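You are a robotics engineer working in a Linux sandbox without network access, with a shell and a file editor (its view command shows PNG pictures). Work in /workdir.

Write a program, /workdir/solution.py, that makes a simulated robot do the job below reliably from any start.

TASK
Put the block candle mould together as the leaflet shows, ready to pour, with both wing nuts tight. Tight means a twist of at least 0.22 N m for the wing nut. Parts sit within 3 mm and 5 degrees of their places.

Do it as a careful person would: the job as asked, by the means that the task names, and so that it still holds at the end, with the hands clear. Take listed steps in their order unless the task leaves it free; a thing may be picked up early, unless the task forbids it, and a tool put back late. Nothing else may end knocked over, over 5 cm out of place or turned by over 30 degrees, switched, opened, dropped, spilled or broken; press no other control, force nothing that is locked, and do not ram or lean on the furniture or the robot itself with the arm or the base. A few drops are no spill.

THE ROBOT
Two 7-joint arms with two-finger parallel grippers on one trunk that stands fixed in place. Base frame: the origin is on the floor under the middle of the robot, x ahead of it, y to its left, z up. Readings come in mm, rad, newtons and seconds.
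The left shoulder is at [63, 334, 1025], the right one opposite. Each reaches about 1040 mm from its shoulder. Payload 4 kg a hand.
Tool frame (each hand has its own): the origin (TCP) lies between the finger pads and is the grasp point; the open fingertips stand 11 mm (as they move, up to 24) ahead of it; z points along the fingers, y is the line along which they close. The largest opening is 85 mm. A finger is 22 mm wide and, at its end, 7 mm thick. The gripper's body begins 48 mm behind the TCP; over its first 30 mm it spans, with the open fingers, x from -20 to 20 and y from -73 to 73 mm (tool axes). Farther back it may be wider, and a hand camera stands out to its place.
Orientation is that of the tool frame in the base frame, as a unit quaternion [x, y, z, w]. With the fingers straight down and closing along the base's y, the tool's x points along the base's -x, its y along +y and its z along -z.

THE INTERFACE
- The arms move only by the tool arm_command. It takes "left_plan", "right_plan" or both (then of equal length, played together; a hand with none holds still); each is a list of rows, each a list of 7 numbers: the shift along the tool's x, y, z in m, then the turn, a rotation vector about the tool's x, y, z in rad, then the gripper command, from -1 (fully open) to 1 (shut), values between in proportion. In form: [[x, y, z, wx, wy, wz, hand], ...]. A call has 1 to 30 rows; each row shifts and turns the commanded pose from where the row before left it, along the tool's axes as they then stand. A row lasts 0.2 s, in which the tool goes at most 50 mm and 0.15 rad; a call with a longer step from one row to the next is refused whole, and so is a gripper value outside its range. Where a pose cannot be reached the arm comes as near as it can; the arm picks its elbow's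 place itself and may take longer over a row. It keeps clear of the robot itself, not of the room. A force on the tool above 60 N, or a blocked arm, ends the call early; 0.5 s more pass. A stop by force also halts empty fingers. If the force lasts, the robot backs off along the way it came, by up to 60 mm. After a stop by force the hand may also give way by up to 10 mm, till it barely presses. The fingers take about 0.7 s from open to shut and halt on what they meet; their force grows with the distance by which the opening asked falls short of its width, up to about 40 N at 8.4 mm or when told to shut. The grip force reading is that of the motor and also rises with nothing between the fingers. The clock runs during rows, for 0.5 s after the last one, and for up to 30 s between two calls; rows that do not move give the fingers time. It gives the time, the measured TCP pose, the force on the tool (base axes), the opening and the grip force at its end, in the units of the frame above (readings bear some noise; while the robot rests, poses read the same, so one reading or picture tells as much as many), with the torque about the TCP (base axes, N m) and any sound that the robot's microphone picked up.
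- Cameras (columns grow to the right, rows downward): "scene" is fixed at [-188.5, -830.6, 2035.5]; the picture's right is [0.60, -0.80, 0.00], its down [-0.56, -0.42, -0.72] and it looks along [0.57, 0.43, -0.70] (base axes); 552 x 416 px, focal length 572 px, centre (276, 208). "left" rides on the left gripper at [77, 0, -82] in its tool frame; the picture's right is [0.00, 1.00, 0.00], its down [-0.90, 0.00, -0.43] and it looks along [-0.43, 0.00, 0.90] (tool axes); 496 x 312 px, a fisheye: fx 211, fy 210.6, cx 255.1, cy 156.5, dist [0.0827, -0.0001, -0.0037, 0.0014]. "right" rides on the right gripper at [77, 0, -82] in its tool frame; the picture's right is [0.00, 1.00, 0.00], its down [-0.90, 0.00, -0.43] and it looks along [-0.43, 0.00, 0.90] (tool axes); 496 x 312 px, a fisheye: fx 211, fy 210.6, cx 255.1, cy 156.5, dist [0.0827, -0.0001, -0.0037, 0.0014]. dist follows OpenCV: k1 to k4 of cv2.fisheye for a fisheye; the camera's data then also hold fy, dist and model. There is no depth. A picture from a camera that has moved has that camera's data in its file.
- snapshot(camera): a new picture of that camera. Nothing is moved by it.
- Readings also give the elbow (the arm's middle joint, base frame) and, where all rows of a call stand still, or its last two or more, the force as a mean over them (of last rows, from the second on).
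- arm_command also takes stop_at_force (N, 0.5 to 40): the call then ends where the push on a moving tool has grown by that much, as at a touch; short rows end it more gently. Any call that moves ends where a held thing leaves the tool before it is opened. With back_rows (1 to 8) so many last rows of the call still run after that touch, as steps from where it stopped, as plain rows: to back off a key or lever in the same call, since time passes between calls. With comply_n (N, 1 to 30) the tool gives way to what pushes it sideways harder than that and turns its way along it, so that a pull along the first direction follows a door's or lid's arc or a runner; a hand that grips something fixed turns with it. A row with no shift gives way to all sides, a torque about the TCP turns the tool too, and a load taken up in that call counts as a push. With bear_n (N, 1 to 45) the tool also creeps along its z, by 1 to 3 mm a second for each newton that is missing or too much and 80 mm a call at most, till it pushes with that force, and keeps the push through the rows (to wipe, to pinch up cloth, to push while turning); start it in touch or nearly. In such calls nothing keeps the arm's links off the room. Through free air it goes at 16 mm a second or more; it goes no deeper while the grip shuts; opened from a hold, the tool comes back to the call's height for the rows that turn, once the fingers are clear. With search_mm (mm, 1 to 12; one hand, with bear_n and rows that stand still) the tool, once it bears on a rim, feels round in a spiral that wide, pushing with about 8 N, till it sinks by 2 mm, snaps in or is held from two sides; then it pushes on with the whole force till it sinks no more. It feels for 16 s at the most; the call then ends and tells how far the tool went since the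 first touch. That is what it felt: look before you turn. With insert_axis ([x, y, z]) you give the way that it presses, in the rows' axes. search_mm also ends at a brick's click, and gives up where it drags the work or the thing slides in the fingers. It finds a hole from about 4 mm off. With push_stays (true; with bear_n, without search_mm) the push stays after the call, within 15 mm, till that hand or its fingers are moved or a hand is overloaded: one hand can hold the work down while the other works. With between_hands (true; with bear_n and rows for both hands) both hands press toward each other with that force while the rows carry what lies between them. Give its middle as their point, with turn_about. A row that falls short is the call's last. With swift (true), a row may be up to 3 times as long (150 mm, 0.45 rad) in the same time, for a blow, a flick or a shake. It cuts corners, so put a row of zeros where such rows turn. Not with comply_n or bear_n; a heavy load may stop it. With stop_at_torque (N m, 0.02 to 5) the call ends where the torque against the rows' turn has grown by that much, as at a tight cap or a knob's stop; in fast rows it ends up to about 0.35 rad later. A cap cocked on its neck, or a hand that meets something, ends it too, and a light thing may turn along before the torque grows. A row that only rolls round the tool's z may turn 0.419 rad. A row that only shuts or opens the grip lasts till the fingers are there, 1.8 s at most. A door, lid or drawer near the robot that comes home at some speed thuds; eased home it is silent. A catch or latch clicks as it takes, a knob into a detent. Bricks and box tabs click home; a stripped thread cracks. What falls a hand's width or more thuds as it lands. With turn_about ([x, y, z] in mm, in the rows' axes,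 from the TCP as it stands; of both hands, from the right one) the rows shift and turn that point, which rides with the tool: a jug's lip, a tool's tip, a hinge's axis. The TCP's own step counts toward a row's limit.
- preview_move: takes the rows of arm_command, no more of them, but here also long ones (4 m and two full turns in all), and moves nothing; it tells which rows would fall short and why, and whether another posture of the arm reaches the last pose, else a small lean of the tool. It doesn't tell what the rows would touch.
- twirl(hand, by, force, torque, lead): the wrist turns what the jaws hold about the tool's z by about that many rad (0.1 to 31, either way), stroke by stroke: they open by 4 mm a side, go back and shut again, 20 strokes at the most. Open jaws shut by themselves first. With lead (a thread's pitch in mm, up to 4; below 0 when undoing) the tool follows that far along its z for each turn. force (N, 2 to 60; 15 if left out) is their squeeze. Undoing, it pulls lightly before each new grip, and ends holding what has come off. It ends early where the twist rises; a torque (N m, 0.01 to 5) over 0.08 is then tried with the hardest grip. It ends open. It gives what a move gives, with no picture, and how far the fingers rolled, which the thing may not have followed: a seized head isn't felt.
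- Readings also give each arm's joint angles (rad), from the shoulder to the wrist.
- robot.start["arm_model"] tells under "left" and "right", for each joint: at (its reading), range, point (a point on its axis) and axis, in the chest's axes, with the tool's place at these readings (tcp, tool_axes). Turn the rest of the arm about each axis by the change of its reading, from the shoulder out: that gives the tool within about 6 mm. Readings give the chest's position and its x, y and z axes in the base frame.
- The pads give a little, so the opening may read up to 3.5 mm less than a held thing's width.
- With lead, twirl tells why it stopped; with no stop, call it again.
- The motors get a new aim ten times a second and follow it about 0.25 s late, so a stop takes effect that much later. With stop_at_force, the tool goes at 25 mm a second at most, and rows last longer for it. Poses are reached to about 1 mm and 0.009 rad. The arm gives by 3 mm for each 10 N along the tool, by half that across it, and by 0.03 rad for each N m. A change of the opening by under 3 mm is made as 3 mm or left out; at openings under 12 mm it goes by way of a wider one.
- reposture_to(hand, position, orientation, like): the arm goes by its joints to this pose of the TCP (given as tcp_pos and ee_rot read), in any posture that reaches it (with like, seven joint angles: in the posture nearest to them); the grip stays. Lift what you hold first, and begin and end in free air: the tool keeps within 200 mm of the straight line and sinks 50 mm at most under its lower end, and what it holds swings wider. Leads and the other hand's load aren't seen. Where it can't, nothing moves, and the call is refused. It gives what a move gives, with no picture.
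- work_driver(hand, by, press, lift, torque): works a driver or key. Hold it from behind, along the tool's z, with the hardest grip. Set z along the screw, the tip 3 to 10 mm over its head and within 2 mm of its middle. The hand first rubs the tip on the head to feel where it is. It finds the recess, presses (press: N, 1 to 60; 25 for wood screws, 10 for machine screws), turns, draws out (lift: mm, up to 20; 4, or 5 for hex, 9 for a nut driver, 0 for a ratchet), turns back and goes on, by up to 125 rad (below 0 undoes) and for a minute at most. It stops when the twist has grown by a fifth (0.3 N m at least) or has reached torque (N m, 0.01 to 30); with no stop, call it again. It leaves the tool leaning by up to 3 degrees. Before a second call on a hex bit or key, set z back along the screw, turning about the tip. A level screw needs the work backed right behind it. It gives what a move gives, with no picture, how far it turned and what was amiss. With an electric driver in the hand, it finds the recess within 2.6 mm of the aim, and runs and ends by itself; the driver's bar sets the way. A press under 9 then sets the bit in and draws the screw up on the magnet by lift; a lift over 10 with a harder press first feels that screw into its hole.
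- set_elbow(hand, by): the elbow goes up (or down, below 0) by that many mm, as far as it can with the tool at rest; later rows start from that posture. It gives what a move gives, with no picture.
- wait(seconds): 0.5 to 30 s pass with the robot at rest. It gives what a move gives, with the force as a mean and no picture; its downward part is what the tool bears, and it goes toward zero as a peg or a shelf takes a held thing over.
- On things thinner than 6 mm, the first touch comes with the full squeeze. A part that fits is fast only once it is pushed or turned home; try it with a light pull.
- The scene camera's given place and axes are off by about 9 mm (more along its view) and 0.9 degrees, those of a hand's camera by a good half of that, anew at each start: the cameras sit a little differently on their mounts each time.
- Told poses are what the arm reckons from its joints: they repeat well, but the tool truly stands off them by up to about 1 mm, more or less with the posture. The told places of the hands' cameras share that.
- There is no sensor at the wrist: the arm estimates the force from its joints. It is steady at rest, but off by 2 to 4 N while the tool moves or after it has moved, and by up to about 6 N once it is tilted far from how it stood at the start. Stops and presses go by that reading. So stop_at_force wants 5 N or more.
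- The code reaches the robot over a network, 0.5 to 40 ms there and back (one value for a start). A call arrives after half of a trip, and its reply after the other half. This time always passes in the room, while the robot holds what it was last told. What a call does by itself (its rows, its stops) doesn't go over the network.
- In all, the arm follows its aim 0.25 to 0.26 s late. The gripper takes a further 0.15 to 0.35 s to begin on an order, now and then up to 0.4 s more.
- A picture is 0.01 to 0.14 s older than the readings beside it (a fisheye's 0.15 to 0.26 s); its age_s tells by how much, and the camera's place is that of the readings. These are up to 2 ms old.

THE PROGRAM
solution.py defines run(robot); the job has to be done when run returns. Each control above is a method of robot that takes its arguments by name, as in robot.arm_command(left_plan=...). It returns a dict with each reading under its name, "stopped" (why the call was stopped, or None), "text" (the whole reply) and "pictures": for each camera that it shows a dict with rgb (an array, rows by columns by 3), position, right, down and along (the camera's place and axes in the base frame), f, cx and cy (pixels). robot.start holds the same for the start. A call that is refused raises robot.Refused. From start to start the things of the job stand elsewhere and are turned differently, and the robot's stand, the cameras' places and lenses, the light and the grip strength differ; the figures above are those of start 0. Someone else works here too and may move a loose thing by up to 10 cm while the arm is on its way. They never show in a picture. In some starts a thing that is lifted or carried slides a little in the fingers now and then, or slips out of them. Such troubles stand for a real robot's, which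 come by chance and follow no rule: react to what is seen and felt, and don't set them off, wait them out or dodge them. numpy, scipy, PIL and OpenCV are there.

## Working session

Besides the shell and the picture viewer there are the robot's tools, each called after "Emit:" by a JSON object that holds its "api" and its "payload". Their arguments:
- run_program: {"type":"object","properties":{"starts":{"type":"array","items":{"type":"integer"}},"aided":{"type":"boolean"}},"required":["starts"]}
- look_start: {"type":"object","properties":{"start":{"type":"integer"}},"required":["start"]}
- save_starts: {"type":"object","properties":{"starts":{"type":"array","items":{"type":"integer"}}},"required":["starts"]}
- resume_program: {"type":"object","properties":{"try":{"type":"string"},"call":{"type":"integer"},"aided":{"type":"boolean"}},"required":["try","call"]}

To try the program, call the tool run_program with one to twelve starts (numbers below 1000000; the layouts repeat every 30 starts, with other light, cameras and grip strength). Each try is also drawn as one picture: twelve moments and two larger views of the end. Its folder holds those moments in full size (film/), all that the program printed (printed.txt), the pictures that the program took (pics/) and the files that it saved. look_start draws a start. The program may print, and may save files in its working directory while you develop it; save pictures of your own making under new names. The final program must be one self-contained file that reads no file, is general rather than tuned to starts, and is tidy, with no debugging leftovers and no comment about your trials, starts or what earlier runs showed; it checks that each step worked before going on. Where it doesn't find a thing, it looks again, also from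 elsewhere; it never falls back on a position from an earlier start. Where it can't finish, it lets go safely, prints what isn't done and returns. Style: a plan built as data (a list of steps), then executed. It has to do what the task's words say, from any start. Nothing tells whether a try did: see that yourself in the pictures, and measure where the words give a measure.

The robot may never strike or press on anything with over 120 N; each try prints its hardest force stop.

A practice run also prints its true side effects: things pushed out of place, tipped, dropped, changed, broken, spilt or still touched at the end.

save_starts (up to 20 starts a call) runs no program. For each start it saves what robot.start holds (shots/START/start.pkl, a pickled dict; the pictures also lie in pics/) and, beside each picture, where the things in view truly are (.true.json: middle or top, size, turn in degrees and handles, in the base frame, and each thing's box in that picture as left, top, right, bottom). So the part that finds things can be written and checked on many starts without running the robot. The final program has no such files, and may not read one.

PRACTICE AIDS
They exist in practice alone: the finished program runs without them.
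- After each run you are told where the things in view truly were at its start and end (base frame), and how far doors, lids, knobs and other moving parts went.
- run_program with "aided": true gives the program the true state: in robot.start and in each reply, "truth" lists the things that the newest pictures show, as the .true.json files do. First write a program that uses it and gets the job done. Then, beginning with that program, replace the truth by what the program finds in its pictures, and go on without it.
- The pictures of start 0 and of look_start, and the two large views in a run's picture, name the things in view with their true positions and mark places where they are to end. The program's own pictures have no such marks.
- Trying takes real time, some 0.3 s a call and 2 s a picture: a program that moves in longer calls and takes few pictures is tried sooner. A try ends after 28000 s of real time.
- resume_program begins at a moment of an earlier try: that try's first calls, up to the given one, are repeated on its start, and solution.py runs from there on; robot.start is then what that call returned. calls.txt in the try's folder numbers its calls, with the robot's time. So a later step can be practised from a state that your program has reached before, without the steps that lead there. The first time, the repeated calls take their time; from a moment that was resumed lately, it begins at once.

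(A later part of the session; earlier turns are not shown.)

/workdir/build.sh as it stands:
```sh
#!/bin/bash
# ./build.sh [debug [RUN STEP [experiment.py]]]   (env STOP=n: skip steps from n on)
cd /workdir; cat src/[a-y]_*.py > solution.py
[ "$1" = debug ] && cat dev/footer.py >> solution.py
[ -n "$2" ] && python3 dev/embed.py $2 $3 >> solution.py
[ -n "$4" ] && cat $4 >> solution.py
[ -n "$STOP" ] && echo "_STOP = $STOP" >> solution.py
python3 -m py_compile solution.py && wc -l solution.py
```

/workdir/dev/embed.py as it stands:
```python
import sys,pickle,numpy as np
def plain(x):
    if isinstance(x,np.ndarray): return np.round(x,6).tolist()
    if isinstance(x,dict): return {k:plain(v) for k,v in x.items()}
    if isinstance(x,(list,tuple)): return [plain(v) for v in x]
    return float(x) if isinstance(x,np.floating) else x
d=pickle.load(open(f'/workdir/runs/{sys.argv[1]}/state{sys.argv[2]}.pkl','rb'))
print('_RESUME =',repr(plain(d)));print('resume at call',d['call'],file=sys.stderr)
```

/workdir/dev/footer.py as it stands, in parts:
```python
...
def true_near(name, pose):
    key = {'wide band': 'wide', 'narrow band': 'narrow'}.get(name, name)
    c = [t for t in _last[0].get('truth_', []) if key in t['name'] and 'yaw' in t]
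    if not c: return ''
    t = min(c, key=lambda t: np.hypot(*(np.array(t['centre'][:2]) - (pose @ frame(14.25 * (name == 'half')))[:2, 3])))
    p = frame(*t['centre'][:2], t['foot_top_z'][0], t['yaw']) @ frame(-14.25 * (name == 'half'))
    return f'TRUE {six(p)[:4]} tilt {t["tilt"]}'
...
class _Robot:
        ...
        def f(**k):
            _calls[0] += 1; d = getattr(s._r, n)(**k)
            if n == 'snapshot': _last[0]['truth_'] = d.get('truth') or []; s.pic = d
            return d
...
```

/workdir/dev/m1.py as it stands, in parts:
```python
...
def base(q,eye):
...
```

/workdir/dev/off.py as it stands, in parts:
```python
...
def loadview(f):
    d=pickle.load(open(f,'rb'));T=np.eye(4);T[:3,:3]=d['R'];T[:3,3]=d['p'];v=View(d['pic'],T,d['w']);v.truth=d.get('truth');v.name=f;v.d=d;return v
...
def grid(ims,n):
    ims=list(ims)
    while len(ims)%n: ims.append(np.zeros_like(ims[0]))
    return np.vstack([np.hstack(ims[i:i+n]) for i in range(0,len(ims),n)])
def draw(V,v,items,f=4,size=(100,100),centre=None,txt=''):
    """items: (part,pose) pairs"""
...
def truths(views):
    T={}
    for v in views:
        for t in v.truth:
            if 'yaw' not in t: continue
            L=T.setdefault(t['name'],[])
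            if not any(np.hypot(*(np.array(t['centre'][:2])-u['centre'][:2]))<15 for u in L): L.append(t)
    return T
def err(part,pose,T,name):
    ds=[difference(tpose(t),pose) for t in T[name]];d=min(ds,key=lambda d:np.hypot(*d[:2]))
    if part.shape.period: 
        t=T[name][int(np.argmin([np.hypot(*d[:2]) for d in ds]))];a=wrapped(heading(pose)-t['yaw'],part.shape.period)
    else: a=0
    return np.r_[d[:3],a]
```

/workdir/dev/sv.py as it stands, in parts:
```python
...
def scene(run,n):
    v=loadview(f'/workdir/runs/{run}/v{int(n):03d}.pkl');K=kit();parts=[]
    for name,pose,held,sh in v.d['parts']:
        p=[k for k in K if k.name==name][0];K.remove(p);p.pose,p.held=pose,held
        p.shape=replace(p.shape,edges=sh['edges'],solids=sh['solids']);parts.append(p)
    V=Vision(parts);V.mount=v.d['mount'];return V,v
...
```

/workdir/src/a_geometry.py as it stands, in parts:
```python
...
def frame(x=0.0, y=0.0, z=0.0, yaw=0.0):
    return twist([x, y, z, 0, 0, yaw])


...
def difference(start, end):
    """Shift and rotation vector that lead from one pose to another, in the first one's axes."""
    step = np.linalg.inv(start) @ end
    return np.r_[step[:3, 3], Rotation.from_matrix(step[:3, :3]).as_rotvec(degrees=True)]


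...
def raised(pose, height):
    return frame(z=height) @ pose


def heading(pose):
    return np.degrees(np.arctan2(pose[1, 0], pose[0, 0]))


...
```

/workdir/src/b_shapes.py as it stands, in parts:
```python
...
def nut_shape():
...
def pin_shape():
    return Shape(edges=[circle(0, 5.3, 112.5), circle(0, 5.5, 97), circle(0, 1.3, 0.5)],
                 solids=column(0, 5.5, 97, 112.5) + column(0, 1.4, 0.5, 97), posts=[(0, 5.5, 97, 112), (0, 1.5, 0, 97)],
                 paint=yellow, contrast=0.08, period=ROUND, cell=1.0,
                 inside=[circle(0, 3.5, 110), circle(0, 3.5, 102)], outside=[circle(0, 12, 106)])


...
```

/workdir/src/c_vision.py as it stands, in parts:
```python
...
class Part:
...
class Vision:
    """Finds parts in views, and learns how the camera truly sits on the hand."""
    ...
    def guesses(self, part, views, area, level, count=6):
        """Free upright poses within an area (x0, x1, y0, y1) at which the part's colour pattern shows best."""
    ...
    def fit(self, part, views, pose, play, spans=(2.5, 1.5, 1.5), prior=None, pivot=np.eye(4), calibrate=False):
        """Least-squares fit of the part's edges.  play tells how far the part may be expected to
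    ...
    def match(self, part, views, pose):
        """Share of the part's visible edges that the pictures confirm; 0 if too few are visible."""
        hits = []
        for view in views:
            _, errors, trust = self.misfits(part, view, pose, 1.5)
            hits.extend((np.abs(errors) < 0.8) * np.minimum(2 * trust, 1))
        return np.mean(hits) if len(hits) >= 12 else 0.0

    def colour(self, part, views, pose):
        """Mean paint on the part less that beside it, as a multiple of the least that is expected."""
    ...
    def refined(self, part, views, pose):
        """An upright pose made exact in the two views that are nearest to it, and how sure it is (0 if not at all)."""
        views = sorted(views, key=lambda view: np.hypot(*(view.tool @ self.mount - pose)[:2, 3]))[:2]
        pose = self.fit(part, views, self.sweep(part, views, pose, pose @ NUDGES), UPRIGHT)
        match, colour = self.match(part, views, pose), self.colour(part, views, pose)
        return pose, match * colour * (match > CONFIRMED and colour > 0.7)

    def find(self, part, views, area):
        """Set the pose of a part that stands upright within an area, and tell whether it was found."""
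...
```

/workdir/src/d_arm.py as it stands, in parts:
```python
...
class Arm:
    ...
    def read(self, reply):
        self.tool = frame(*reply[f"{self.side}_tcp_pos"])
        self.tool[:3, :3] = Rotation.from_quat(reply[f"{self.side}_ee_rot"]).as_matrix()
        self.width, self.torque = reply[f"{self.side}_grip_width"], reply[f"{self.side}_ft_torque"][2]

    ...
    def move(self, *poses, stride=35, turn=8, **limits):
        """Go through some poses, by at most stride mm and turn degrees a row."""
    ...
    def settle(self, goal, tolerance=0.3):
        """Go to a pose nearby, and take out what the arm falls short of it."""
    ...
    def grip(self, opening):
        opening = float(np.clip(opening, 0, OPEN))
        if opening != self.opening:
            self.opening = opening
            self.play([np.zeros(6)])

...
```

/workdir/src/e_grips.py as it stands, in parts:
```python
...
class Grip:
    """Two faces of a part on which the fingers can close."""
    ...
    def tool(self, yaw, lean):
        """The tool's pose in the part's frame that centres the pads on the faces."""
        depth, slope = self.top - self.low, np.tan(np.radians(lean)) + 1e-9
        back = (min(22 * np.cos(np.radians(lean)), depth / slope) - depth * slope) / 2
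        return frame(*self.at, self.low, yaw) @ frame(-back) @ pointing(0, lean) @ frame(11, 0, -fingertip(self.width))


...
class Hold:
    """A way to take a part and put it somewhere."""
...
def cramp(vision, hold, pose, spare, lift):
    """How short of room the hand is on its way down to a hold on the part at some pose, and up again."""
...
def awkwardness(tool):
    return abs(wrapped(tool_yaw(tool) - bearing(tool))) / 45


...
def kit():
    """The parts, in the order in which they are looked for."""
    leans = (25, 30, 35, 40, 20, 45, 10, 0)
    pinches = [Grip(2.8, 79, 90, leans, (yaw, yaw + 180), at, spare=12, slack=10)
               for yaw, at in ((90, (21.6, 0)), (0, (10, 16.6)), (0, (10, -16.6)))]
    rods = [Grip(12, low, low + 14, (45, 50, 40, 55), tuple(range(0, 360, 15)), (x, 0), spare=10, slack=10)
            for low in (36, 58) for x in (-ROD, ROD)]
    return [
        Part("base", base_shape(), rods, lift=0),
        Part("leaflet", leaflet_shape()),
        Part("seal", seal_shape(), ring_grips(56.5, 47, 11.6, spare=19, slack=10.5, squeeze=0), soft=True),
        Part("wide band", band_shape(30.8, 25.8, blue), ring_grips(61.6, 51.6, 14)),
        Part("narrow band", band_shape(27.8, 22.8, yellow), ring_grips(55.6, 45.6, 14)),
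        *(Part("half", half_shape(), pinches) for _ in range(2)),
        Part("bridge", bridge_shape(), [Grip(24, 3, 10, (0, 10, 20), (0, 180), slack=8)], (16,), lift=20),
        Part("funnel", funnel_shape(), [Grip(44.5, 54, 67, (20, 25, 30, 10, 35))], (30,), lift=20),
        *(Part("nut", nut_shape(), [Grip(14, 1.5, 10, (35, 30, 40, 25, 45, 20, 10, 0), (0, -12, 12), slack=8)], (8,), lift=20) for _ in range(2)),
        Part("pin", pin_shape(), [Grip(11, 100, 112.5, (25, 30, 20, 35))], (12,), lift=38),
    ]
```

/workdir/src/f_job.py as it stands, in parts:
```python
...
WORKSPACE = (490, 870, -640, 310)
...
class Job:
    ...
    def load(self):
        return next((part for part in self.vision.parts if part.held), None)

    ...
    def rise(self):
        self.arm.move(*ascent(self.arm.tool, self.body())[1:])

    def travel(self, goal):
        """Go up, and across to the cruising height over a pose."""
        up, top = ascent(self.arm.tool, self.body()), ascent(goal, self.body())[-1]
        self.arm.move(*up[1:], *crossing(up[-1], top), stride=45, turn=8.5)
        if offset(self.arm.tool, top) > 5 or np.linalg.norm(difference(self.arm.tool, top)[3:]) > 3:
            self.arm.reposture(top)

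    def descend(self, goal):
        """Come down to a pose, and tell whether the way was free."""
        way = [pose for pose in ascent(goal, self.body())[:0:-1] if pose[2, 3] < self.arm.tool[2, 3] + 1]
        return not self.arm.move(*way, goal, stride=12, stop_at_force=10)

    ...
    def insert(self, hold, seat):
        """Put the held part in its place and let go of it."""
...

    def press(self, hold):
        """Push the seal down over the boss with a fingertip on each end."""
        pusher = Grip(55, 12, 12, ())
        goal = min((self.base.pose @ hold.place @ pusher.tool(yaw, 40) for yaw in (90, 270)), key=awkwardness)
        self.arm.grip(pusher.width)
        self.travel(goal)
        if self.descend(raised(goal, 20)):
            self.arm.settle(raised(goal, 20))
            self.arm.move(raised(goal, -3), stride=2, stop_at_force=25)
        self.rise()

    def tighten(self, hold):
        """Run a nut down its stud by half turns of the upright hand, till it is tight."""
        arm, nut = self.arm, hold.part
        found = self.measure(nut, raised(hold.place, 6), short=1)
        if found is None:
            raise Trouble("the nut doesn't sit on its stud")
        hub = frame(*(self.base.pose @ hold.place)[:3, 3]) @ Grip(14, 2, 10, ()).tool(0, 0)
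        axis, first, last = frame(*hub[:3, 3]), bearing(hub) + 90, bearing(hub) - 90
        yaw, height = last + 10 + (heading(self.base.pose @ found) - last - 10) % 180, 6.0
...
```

```bash
cd /workdir
cat > dev/t6.py <<'EOF'
import sys;sys.path.insert(0,'/workdir/dev')
from sv import *
run=sys.argv[1]
V,_=scene(run,int(sys.argv[2]));views=[scene(run,n)[1] for n in range(1,6)]
for p in V.parts:
    if p.name in('nut','pin'): p.pose=None
for name in ('nut','pin'):
    p=[p for p in V.parts if p.name==name][0]
    for g in V.guesses(p,views,WORKSPACE,p.levels[0],10):
        vs=sorted(views, key=lambda view: np.hypot(*(view.tool @ V.mount - g)[:2, 3]))[:2]
        pose,m=V.refined(p,views,g);print(name,pose[:3,3],'%.0f'%heading(pose),'match %.2f colour %.2f'%(V.match(p,vs,pose),V.colour(p,vs,pose)),m)
EOF
python3 dev/t6.py 018_start0 24; python3 dev/sv.py 018_start0 1 2 -f 3 -s 250,200 -c 270,110 -raw
```

```text
nut [ 668.04 -542.    908.  ] 87 match 0.79 colour 3.00 2.3611567
nut [ 841.68 -511.35  908.  ] 130 match 0.69 colour 3.67 2.5181463
nut [ 687.24 -453.62  908.  ] 68 match 0.80 colour 2.46 1.9606843
nut [ 842.17 -511.73  908.  ] 100 match 0.62 colour 3.41 2.1152291
nut [ 844.68 -518.06  908.  ] 85 match 0.47 colour 1.38 0.644369
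nut [ 666.36 -538.89  908.  ] 82 match 0.51 colour 2.47 1.2571168
nut [ 668.02 -542.08  908.  ] 87 match 0.78 colour 3.00 2.3249342
nut [ 687.23 -453.65  908.  ] 69 match 0.81 colour 2.45 1.9803668
nut [ 832.76 -505.71  908.  ] 99 match 0.33 colour 2.09 0.0
nut [ 851.51 -517.12  908.  ] 135 match 0.00 colour -3.72 -0.0
pin [ 755.67 -463.05  912.  ] 6 match 0.51 colour 2.11 1.0846698
pin [ 636.85 -488.64  912.  ] 6 match 0.24 colour 1.00 0.0
```

View /workdir/view/a.png

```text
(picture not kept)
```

```bash
cd /workdir && cat dev/t3.py | head -40; ls runs/017_start100 | head -40 | tr '\n' ' '
```

```text
import sys,time;sys.path.insert(0,'/workdir/dev')
from off import *
STAND=(10,10,0.01,0.01,0.01,10)
def nudges(reach,step,turn,tstep):
    r=np.arange(-reach,reach+.01,step);a=np.arange(-turn,turn+.01,tstep)
    return [(x,y,0,0,0,t) for x in r for y in r for t in a]
mounts=pickle.load(open('dev/mounts.pkl','rb'))
SH=[('leaflet',leaflet_shape(),0),('mould seal',seal_shape(),0),('wide clamp band',band_shape(30.8,25.8,blue),0),('narrow clamp band',band_shape(27.8,22.8,yellow),0),('mould half',half_shape(),0),('mould half',half_shape(),0),
 ('mould bridge',bridge_shape(),16),('filling funnel',funnel_shape(),30),('wing nut',nut_shape(),8),('wing nut',nut_shape(),8),('wick pin',pin_shape(),12)]
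res={}
for s in range(100,112):
    sv=[loadview(f'runs/017_start{s}/sv{i}.pkl') for i in range(5)]
    T=truths(sv);base=Part('base',base_shape());base.pose=mounts[s][1];parts=[Part(n,sh,(l,)) for n,sh,l in SH];V=Vision([base]+parts);V.mount=mounts[s][0]
    for part in parts:
        out=[];c=[];name=part.name
        for g in V.guesses(part,sv,(490,860,-620,300),part.levels[0],6):
            near=sorted(sv,key=lambda v:np.hypot(*((v.tool@V.mount)[:2,3]-g[:2,3])))[:2]
            p=V.sweep(part,near,g,nudges(3,1,6,2));p=V.fit(part,near,p,STAND)
            e=err(part,p,T,name);m=V.match(part,near,p);k=V.colour(part,near,p)
            c.append((m*min(k,1),p,f"{'*' if np.hypot(*e[:2])<4 and abs(e[3])<10 else ' '}[{e[0]:.1f} {e[1]:.1f} {e[3]:.1f}] m{m:.2f} c{k:.1f}"))
        c.sort(key=lambda a:-a[0])
        if c: part.pose=c[0][1]
        res.setdefault(name,[]).append(f'{s} '+' |'.join(a[2] for a in c[:4]))
for n in ['leaflet','wing nut','wick pin']: print(n);print('\n'.join(res[n]))
bridge.pkl bridge.png cal0.pkl cal0.png cal1.pkl cal1.png cal2.pkl cal2.png cal3.pkl cal3.png cal4.pkl cal4.png calls.txt film film.png funnel.pkl funnel.png mould_half0.pkl mould_half0.png mould_half1.pkl mould_half1.png mould_seal.pkl mould_seal.png narrow_clamp_band.pkl narrow_clamp_band.png nut.pkl nut.png pics pin.pkl pin.png printed.txt solution.py sv0.pkl sv0.png sv1.pkl sv1.png sv2.pkl sv2.png sv3.pkl sv3.png 
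```

```bash
cd /workdir && cat > dev/t7.py <<'EOF'
"""survey test: order of parts"""
import sys;sys.path.insert(0,'/workdir/dev')
from sv import *
mounts=pickle.load(open('dev/mounts.pkl','rb'))
def sets():
    for s in range(100,112):
        yield s,[loadview(f'runs/017_start{s}/sv{i}.pkl') for i in range(5)],*mounts[s]
    for run,n in (('018_start0',24),('018_start4',11)):
        V,_=scene(run,n);yield run,[scene(run,k)[1] for k in range(1,6)],V.mount,V.parts[0].pose
N={'nut':'wing nut','pin':'wick pin'}
for s,sv,mount,bp in sets():
    T=truths(sv);K=kit();V=Vision(K);V.mount=mount;K[0].pose=bp;out=[]
    order=[p for p in K if p.name in('narrow band','bridge','funnel')]+[p for p in K if p.name=='pin']+[p for p in K if p.name=='nut']
    for p in order:
        if p.name in N:
            c=[]
            for g in V.guesses(p,sv,WORKSPACE,p.levels[0]):
                pose,m=V.refined(p,sv,g)
                e=err(p,pose,T,N[p.name]) if N[p.name] in T else [99]*4
                if m: c.append((m,np.hypot(*e[:2])))
            c.sort(reverse=True);out.append(p.name+' '+' '.join('%.1f(%.0f)'%x for x in c[:4]))
        V.find(p,sv,WORKSPACE)
    print(s,' | '.join(out))
EOF
python3 dev/t7.py
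```

```text
100 pin 1.3(2) 1.3(2) 1.3(2) | nut 2.4(2) 2.4(2) 2.4(2) 2.4(2) | nut 2.4(2) 2.4(2) 1.6(2) 0.5(12)
101 pin 0.9(2) 0.9(2) 0.7(4) | nut 2.2(3) 2.1(1) 1.6(2) 1.6(2) | nut 1.6(2) 1.6(2) 1.3(2) 0.5(11)
102 pin 0.9(2) 0.5(607) | nut 2.9(1) 2.9(1) 2.4(1) 2.4(1) | nut 2.4(1) 2.4(1) 1.9(2)
103 pin 1.0(2) 1.0(2) | nut 3.4(2) 3.4(1) 3.4(2) 3.3(0) | nut 3.4(1) 3.3(0) 3.0(2) 1.4(6)
104 pin 1.2(1) 1.2(1) 1.1(1) 1.1(1) | nut 2.6(1) 2.4(1) 2.4(1) 2.3(1) | nut 2.4(1) 2.3(1) 1.6(4) 0.9(7)
105 pin 1.0(2) | nut 3.2(2) 2.3(747) 1.9(747) 1.9(738) | nut 2.3(747) 1.9(747) 1.9(738) 1.6(758)
106 pin 1.1(2) 1.0(2) | nut 3.4(2) 3.4(2) 3.1(1) 2.6(2) | nut 3.1(1) 2.6(2) 2.5(3) 1.0(9)
107 pin 1.0(2) 1.0(2) | nut 1.6(1) 1.6(1) 1.3(3) 1.2(2) | nut 1.2(2) 1.2(2) 1.0(2)
108 pin 0.9(1) 0.9(1) 0.9(1) 0.7(4) | nut 2.4(1) 1.5(0) 1.5(0) 1.3(3) | nut 1.5(0) 1.5(0) 0.7(4) 0.5(10)
109 pin 0.7(1) 0.7(1) 0.6(2) | nut 1.2(1) 1.2(1) 1.1(1) 0.7(3) | nut 1.2(1) 1.1(1) 0.4(92)
110 pin 1.1(1) 1.1(1) 1.1(1) 0.6(6) | nut 3.0(1) 3.0(1) 2.4(2) 2.3(1) | nut 2.3(1) 2.3(0) 1.4(4) 0.7(9)
111 pin 1.2(2) 1.2(2) 1.2(2) | nut 3.3(2) 3.3(1) 2.9(2) 2.7(1) | nut 2.9(2) 2.7(1) 2.2(3) 1.2(7)
018_start0 pin 1.1(6) | nut 2.4(0) 2.3(0) 2.0(0) 2.0(0) | nut 2.0(0) 2.0(0) 1.2(4) 0.5(9)
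018_start4 pin 1.6(3) 1.6(3) 1.6(3) 1.6(3) | nut 3.4(2) 3.2(2) 2.6(2) 2.6(1) | nut 2.6(2) 2.6(1) 2.1(3) 0.9(9)
```

```bash
cd /workdir && sed -i "s/in('narrow band','bridge','funnel')/not in('base','nut','pin')/; s/for s in range(100,112)/for s in (102,105,109)/" dev/t7.py && python3 dev/t7.py && python3 - <<'EOF'
s=open('src/e_grips.py').read()
old=s[s.index('        *(Part("nut"'):]
new='''        Part("pin", pin_shape(), [Grip(11, 100, 112.5, (25, 30, 20, 35))], (12,), lift=38),
        *(Part("nut", nut_shape(), [hub], (8,), lift=20) for _ in range(2)),
    ]
'''
s=s.replace(old,new)
s=s.replace('''    return [
        Part("base"''','''    hub = Grip(14, 1.5, 10, (35, 30, 40, 25, 45, 20, 10, 0), (0, -12, 12), slack=8)
    return [
        Part("base"''')
open('src/e_grips.py','w').write(s)
s=open('src/f_job.py').read()
a=s.index('    def press(');b=s.index('    def tighten(')
s=s[:a]+'''    def press(self, hold):
        """Push the seal home with a fingertip on each of two opposite corners, so that it stays level."""
        arm, seal, place = self.arm, hold.part, self.base.pose @ hold.place
        pusher = Grip(64, 12, 13, (0,), (50, 130, 230, 310))
        options = [Hold(seal, pusher, 0, pusher.tool(yaw, 0)) for yaw in pusher.yaws]
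        goal = place @ min(options, key=lambda option: awkwardness(place @ option.tool) + cramp(
            self.vision, option, place, pusher.slack, 0)).tool
        arm.grip(pusher.width)
        self.travel(goal)
        if self.descend(raised(goal, 20)):
            arm.settle(raised(goal, 20))
            arm.move(raised(goal, -12), stride=2, stop_at_force=32)
            arm.grip(pusher.width + pusher.slack)
        self.rise()

'''+s[b:]
open('src/f_job.py','w').write(s)
EOF
./build.sh debug
```

```text
102 pin 0.9(2) 0.9(2) 0.9(2) | nut 2.9(1) 2.9(1) 2.4(1) 2.4(1) | nut 2.4(1) 2.4(1) 1.9(2)
105 pin 1.0(2) 1.0(2) 0.8(2) | nut 3.2(2) | nut 
109 pin 0.7(1) 0.7(1) 0.6(2) | nut 1.2(1) 1.2(1) 1.1(1) 0.7(3) | nut 1.2(1) 1.1(1) 0.4(92)
018_start0 pin 1.1(6) | nut 2.4(0) 2.3(0) 2.0(0) 2.0(0) | nut 2.0(0) 2.0(0) 1.2(4) 0.5(9)
018_start4 pin 1.6(3) 1.6(3) 1.6(3) 1.6(3) | nut 3.4(2) 3.2(2) 2.6(2) 2.6(1) | nut 2.6(2) 2.6(1) 2.1(3) 0.9(9)
1383 solution.py
```

Emit:
{"api": "run_program", "payload": {"starts": [4,0,7], "aided": true}}

```text
start 4: the program ran to its end; ended at 193 s after 128 calls; force stops 0; side effects: none; picture: runs/022_start4/film.png
truly, at the start (base frame, mm): mould base middle [617.0, -214.0, 967.0], turned -74.0 degrees; mould seal middle [665.0, -46.0, 906.0], turned -88.0 degrees; mould half middle [683.0, 57.0, 945.0], turned -67.0 degrees; mould half middle [569.0, 157.0, 945.0], turned 102.0 degrees; wide clamp band middle [571.0, -14.0, 907.0], turned -107.0 degrees; narrow clamp band middle [558.0, 77.0, 907.0], turned -73.0 degrees; mould bridge middle [577.0, -455.0, 921.0], turned -91.0 degrees; wick pin middle [717.0, -407.0, 968.0], turned -91.0 degrees; filling funnel middle [717.0, -497.0, 963.0], turned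 -91.0 degrees; wing nut middle [643.0, -411.0, 918.0], turned -99.0 degrees; wing nut middle [641.0, -501.0, 918.0], turned -83.0 degrees; leaflet middle [826.0, 54.0, 1033.0], turned -90.0 degrees
truly, at the end (base frame, mm): mould base middle [617.0, -214.0, 967.0], turned -74.0 degrees; mould seal middle [617.0, -213.0, 922.0], turned -74.0 degrees; mould half middle [683.0, 57.0, 945.0], turned -67.0 degrees; mould half middle [569.0, 157.0, 945.0], turned 102.0 degrees; wide clamp band middle [571.0, -14.0, 907.0], turned -107.0 degrees; narrow clamp band middle [558.0, 77.0, 907.0], turned -73.0 degrees; mould bridge middle [577.0, -455.0, 921.0], turned -91.0 degrees; wick pin middle [717.0, -407.0, 968.0], turned -91.0 degrees; filling funnel middle [717.0, -497.0, 963.0], turned -91.0 degrees; wing nut middle [643.0, -411.0, 918.0], turned -99.0 degrees; wing nut middle [641.0, -501.0, 918.0], turned -83.0 degrees; fittings rack middle [647.0, -456.0, 922.0], turned -91.0 degrees
truly, parts that move: top black chest drawer slides from 0 (shut) to 353 (open) mm: 0 at the start, 0 to 0 on the way, 0 at the end; second black chest drawer slides from 0 (shut) to 353 (open) mm: 0 at the start, 0 to 0 on the way, 0 at the end
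Stopped, as the seal can't be found. Not done: put the seal over the boss; stand the first half in the seal; stand the second half in the seal; slide the wide band on; slide the narrow band on; have the studs within reach; lay the bridge on the studs; screw the first wing nut tight; screw the second wing nut tight; push the wick pin in; set the funnel in

start 0: the program ran to its end; ended at 134 s after 81 calls; force stops 0; side effects: none; picture: runs/022_start0/film.png
truly, at the start (base frame, mm): mould base middle [622.0, -209.0, 967.0], turned -99.0 degrees; mould seal middle [661.0, -49.0, 906.0], turned -66.0 degrees; mould half middle [655.0, 78.0, 945.0], turned -83.0 degrees; mould half middle [556.0, 165.0, 945.0], turned 103.0 degrees; wide clamp band middle [552.0, -61.0, 907.0], turned -83.0 degrees; narrow clamp band middle [647.0, 155.0, 907.0], turned -57.0 degrees; mould bridge middle [614.0, -484.0, 921.0], turned -102.0 degrees; wick pin middle [761.0, -466.0, 968.0], turned -102.0 degrees; filling funnel middle [742.0, -553.0, 963.0], turned -102.0 degrees; wing nut middle [687.0, -454.0, 918.0], turned -110.0 degrees; wing nut middle [668.0, -542.0, 918.0], turned -94.0 degrees; leaflet middle [824.0, 53.0, 1033.0], turned -93.0 degrees
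truly, at the end (base frame, mm): mould base middle [622.0, -209.0, 967.0], turned -99.0 degrees; mould seal middle [623.0, -208.0, 922.0], turned -99.0 degrees; mould half middle [655.0, 78.0, 945.0], turned -83.0 degrees; mould half middle [556.0, 165.0, 945.0], turned 103.0 degrees; wide clamp band middle [552.0, -61.0, 907.0], turned -83.0 degrees; narrow clamp band middle [647.0, 155.0, 907.0], turned -57.0 degrees; mould bridge middle [614.0, -484.0, 921.0], turned -102.0 degrees; wick pin middle [761.0, -466.0, 968.0], turned -102.0 degrees; filling funnel middle [742.0, -553.0, 963.0], turned -102.0 degrees; wing nut middle [687.0, -454.0, 918.0], turned -110.0 degrees; wing nut middle [668.0, -542.0, 918.0], turned -94.0 degrees; fittings rack middle [683.0, -499.0, 922.0], turned -102.0 degrees
truly, parts that move: top black chest drawer slides from 0 (shut) to 353 (open) mm: 0 at the start, 0 to 0 on the way, 0 at the end; second black chest drawer slides from 0 (shut) to 353 (open) mm: 0 at the start, 0 to 0 on the way, 0 at the end
Stopped, as the seal doesn't sit in its place. Not done: put the seal over the boss; stand the first half in the seal; stand the second half in the seal; slide the wide band on; slide the narrow band on; have the studs within reach; lay the bridge on the studs; screw the first wing nut tight; screw the second wing nut tight; push the wick pin in; set the funnel in

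start 7: the program ran to its end; ended at 135 s after 80 calls; force stops 0; side effects: none; picture: runs/022_start7/film.png
truly, at the start (base frame, mm): mould base middle [654.0, -232.0, 967.0], turned -81.0 degrees; mould seal middle [620.0, -86.0, 906.0], turned -74.0 degrees; mould half middle [651.0, 60.0, 945.0], turned -89.0 degrees; mould half middle [573.0, 168.0, 945.0], turned 96.0 degrees; wide clamp band middle [544.0, 9.0, 907.0], turned -88.0 degrees; narrow clamp band middle [673.0, 125.0, 907.0], turned -68.0 degrees; mould bridge middle [615.0, -504.0, 921.0], turned -66.0 degrees; wick pin middle [722.0, -401.0, 968.0], turned -66.0 degrees; filling funnel middle [759.0, -483.0, 963.0], turned -66.0 degrees; wing nut middle [656.0, -436.0, 918.0], turned -74.0 degrees; wing nut middle [693.0, -518.0, 918.0], turned -58.0 degrees
truly, at the end (base frame, mm): mould base middle [654.0, -232.0, 967.0], turned -81.0 degrees; mould seal middle [655.0, -231.0, 922.0], turned -81.0 degrees; mould half middle [651.0, 60.0, 945.0], turned -89.0 degrees; mould half middle [573.0, 168.0, 945.0], turned 96.0 degrees; wide clamp band middle [544.0, 9.0, 907.0], turned -88.0 degrees; narrow clamp band middle [673.0, 125.0, 907.0], turned -68.0 degrees; mould bridge middle [615.0, -504.0, 921.0], turned -66.0 degrees; wick pin middle [722.0, -401.0, 968.0], turned -66.0 degrees; filling funnel middle [759.0, -483.0, 963.0], turned -66.0 degrees; wing nut middle [656.0, -436.0, 918.0], turned -74.0 degrees; wing nut middle [693.0, -518.0, 918.0], turned -58.0 degrees; fittings rack middle [679.0, -475.0, 922.0], turned -66.0 degrees
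truly, parts that move: top black chest drawer slides from 0 (shut) to 353 (open) mm: 0 at the start, 0 to 0 on the way, 0 at the end; second black chest drawer slides from 0 (shut) to 353 (open) mm: 0 at the start, 0 to 0 on the way, 0 at the end
Stopped, as the seal doesn't sit in its place. Not done: put the seal over the boss; stand the first half in the seal; stand the second half in the seal; slide the wide band on; slide the narrow band on; have the studs within reach; lay the bridge on the studs; screw the first wing nut tight; screw the second wing nut tight; push the wick pin in; set the funnel in
```

```bash
cd /workdir && for s in 4 0 7; do echo "== $s"; sed -n '/>press/,$p' runs/022_start$s/log.txt | cut -c1-220 | head -16; done
```

```text
== 4
   >press seal w56.5 at(0, -7) lean40 c4.8 [call 57 t97.5]
     play {} [ 618.5 -213.5  945.3] yaw-24 f [-0.7, -0.5, 0.7] T 0.19 w 69.2 stopped in row 1 (right hand): the held  []
     !! Slipped the part slipped out of the fingers
   >recover [call 64 t113.9]
   >make_room    [call 64 t113.9]
     >take seal w47 at(0, 0) lean20 c18.3 [call 64 t113.9]
       >update seal [call 66 t123.9]
         view 15 call 68 [ 620.3 -219.1 1069.4] j [-0.3  0.8 -0.8  0.8  0.2  1.7  1.5]
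         >locate seal  [call 68 t124.9]
           at [ 620.33 -211.84  931.57  105.16    0.26] TRUE [ 617. -213.  916.  -74.] tilt 0
         = False
       view 16 call 73 [ 621.7 -216.8  985.7] j [-0.3  0.8 -0.8  1.   0.2  1.4  1.5]
       = True [ 621.08 -211.33  931.57  105.69    0.26] w 47.3 TRUE [ 617. -213.  916.  -74.] tilt 0
     >set_down   [call 76 t135.7]
       view 17 call 79 [ 659.4  -32.1 1082.4] j [ 0.4  0.7 -0.3  0.9  0.3  1.3 -0.3]
       >sight_load  [call 79 t142.6]
== 0
   >press seal w56.5 at(0, -7) lean35 c10.2 [call 61 t101.5]
   >mount seal w56.5 at(0, -7) lean35 c10.2   [call 73 t124.5]
     >measure seal  [call 73 t124.5]
       view 15 call 77 [ 612.3 -248.4 1080. ] j [-0.2  0.3 -0.3  1.4 -0.1  1.   0.5]
       view 16 call 80 [ 611.5 -168.2 1080.2] j [ 0.7  0.4  0.3  1.3  0.2  1.2 -1. ]
       found None [ 621.35 -208.13  909.46  -98.53    0.04] TRUE [ 623. -208.  916.  -99.] tilt 0
     !! Trouble the seal doesn't sit in its place
   !! Trouble the seal doesn't sit in its place
 >withdraw [call 80 t131.5]
== 7
   >press seal w56.5 at(0, -7) lean40 c4.3 [call 60 t101.2]
   >mount seal w56.5 at(0, -7) lean40 c4.3   [call 72 t124.9]
     >measure seal  [call 72 t124.9]
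       view 15 call 76 [ 645.1 -271.4 1080.2] j [-0.3  0.4 -0.4  1.3 -0.   1.   0.5]
       view 16 call 79 [ 644.3 -191.6 1080.5] j [ 0.5  0.5  0.2  1.2  0.3  1.2 -0.9]
       found None [ 653.3  -230.47  912.71  -81.16    0.17] TRUE [ 655. -231.  916.  -81.] tilt 0
     !! Trouble the seal doesn't sit in its place
   !! Trouble the seal doesn't sit in its place
 >withdraw [call 79 t132.4]
```

```bash
cd /workdir && cat > dev/t8.py <<'EOF'
import sys;sys.path.insert(0,'/workdir/dev')
from sv import *
ims=[]
for run in ('022_start0','022_start7'):
    V,_=scene(run,16);views=[scene(run,n)[1] for n in (15,16)];base=V.parts[0];seal=V.parts[2]
    print(base.pose[:3,3]);seal.pose=base.pose@frame(z=16)
    base.pose=V.fit(base,views,base.pose,(1.5,1.5,0,0,0,1));print(base.pose[:3,3],V.match(base,views,base.pose))
    for z in (8,12,14,16,18,20,24):
        p=V.fit(seal,views,base.pose@frame(z=z),(1,1,0,0,0,2));print(z,difference(base.pose,p),V.match(seal,views,p))
    seal.pose=base.pose@frame(z=16)
    ims+=[draw(V,v,[(seal,seal.pose),(base,base.pose)],5,(150,120)) for v in views]
cv2.imwrite('view/a.png',grid(ims,2))
EOF
python3 dev/t8.py
```

```text
[ 622.17 -208.43  900.  ]
[ 622.27 -208.94  900.  ] 0.8126833
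8 [-0.63 -1.13  8.   -0.   -0.    0.02] 0.9551282
12 [ 0.67 -0.86 12.    0.   -0.    0.22] 0.86238533
14 [ 0.48 -0.75 14.    0.   -0.    0.29] 0.8211009
16 [-0.86 -0.76 16.    0.    0.    0.33] 0.8199357
18 [-0.81 -0.8  18.    0.    0.    0.28] 0.7147436
20 [-0.73 -0.77 20.    0.    0.    0.28] 0.6686567
24 [-0.77  1.14 24.   -0.    0.   -0.09] 0.7383512
[ 654.46 -231.53  900.  ]
[ 654.51 -231.68  900.  ] 0.77215344
8 [-0.3  -1.62  8.   -0.   -0.    0.63] 0.8333333
12 [-1.52 -1.16 12.    0.    0.    0.5 ] 0.87861925
14 [ 0.61 -0.9  14.    0.   -0.    0.33] 0.7156398
16 [-1.05 -0.84 16.    0.    0.    0.17] 0.7902068
18 [-0.79 -0.7  18.    0.    0.    0.05] 0.75818527
20 [-0.42 -0.59 20.    0.    0.   -0.31] 0.6970952
24 [-0.31  0.47 24.   -0.   -0.    0.51] 0.5835962
```

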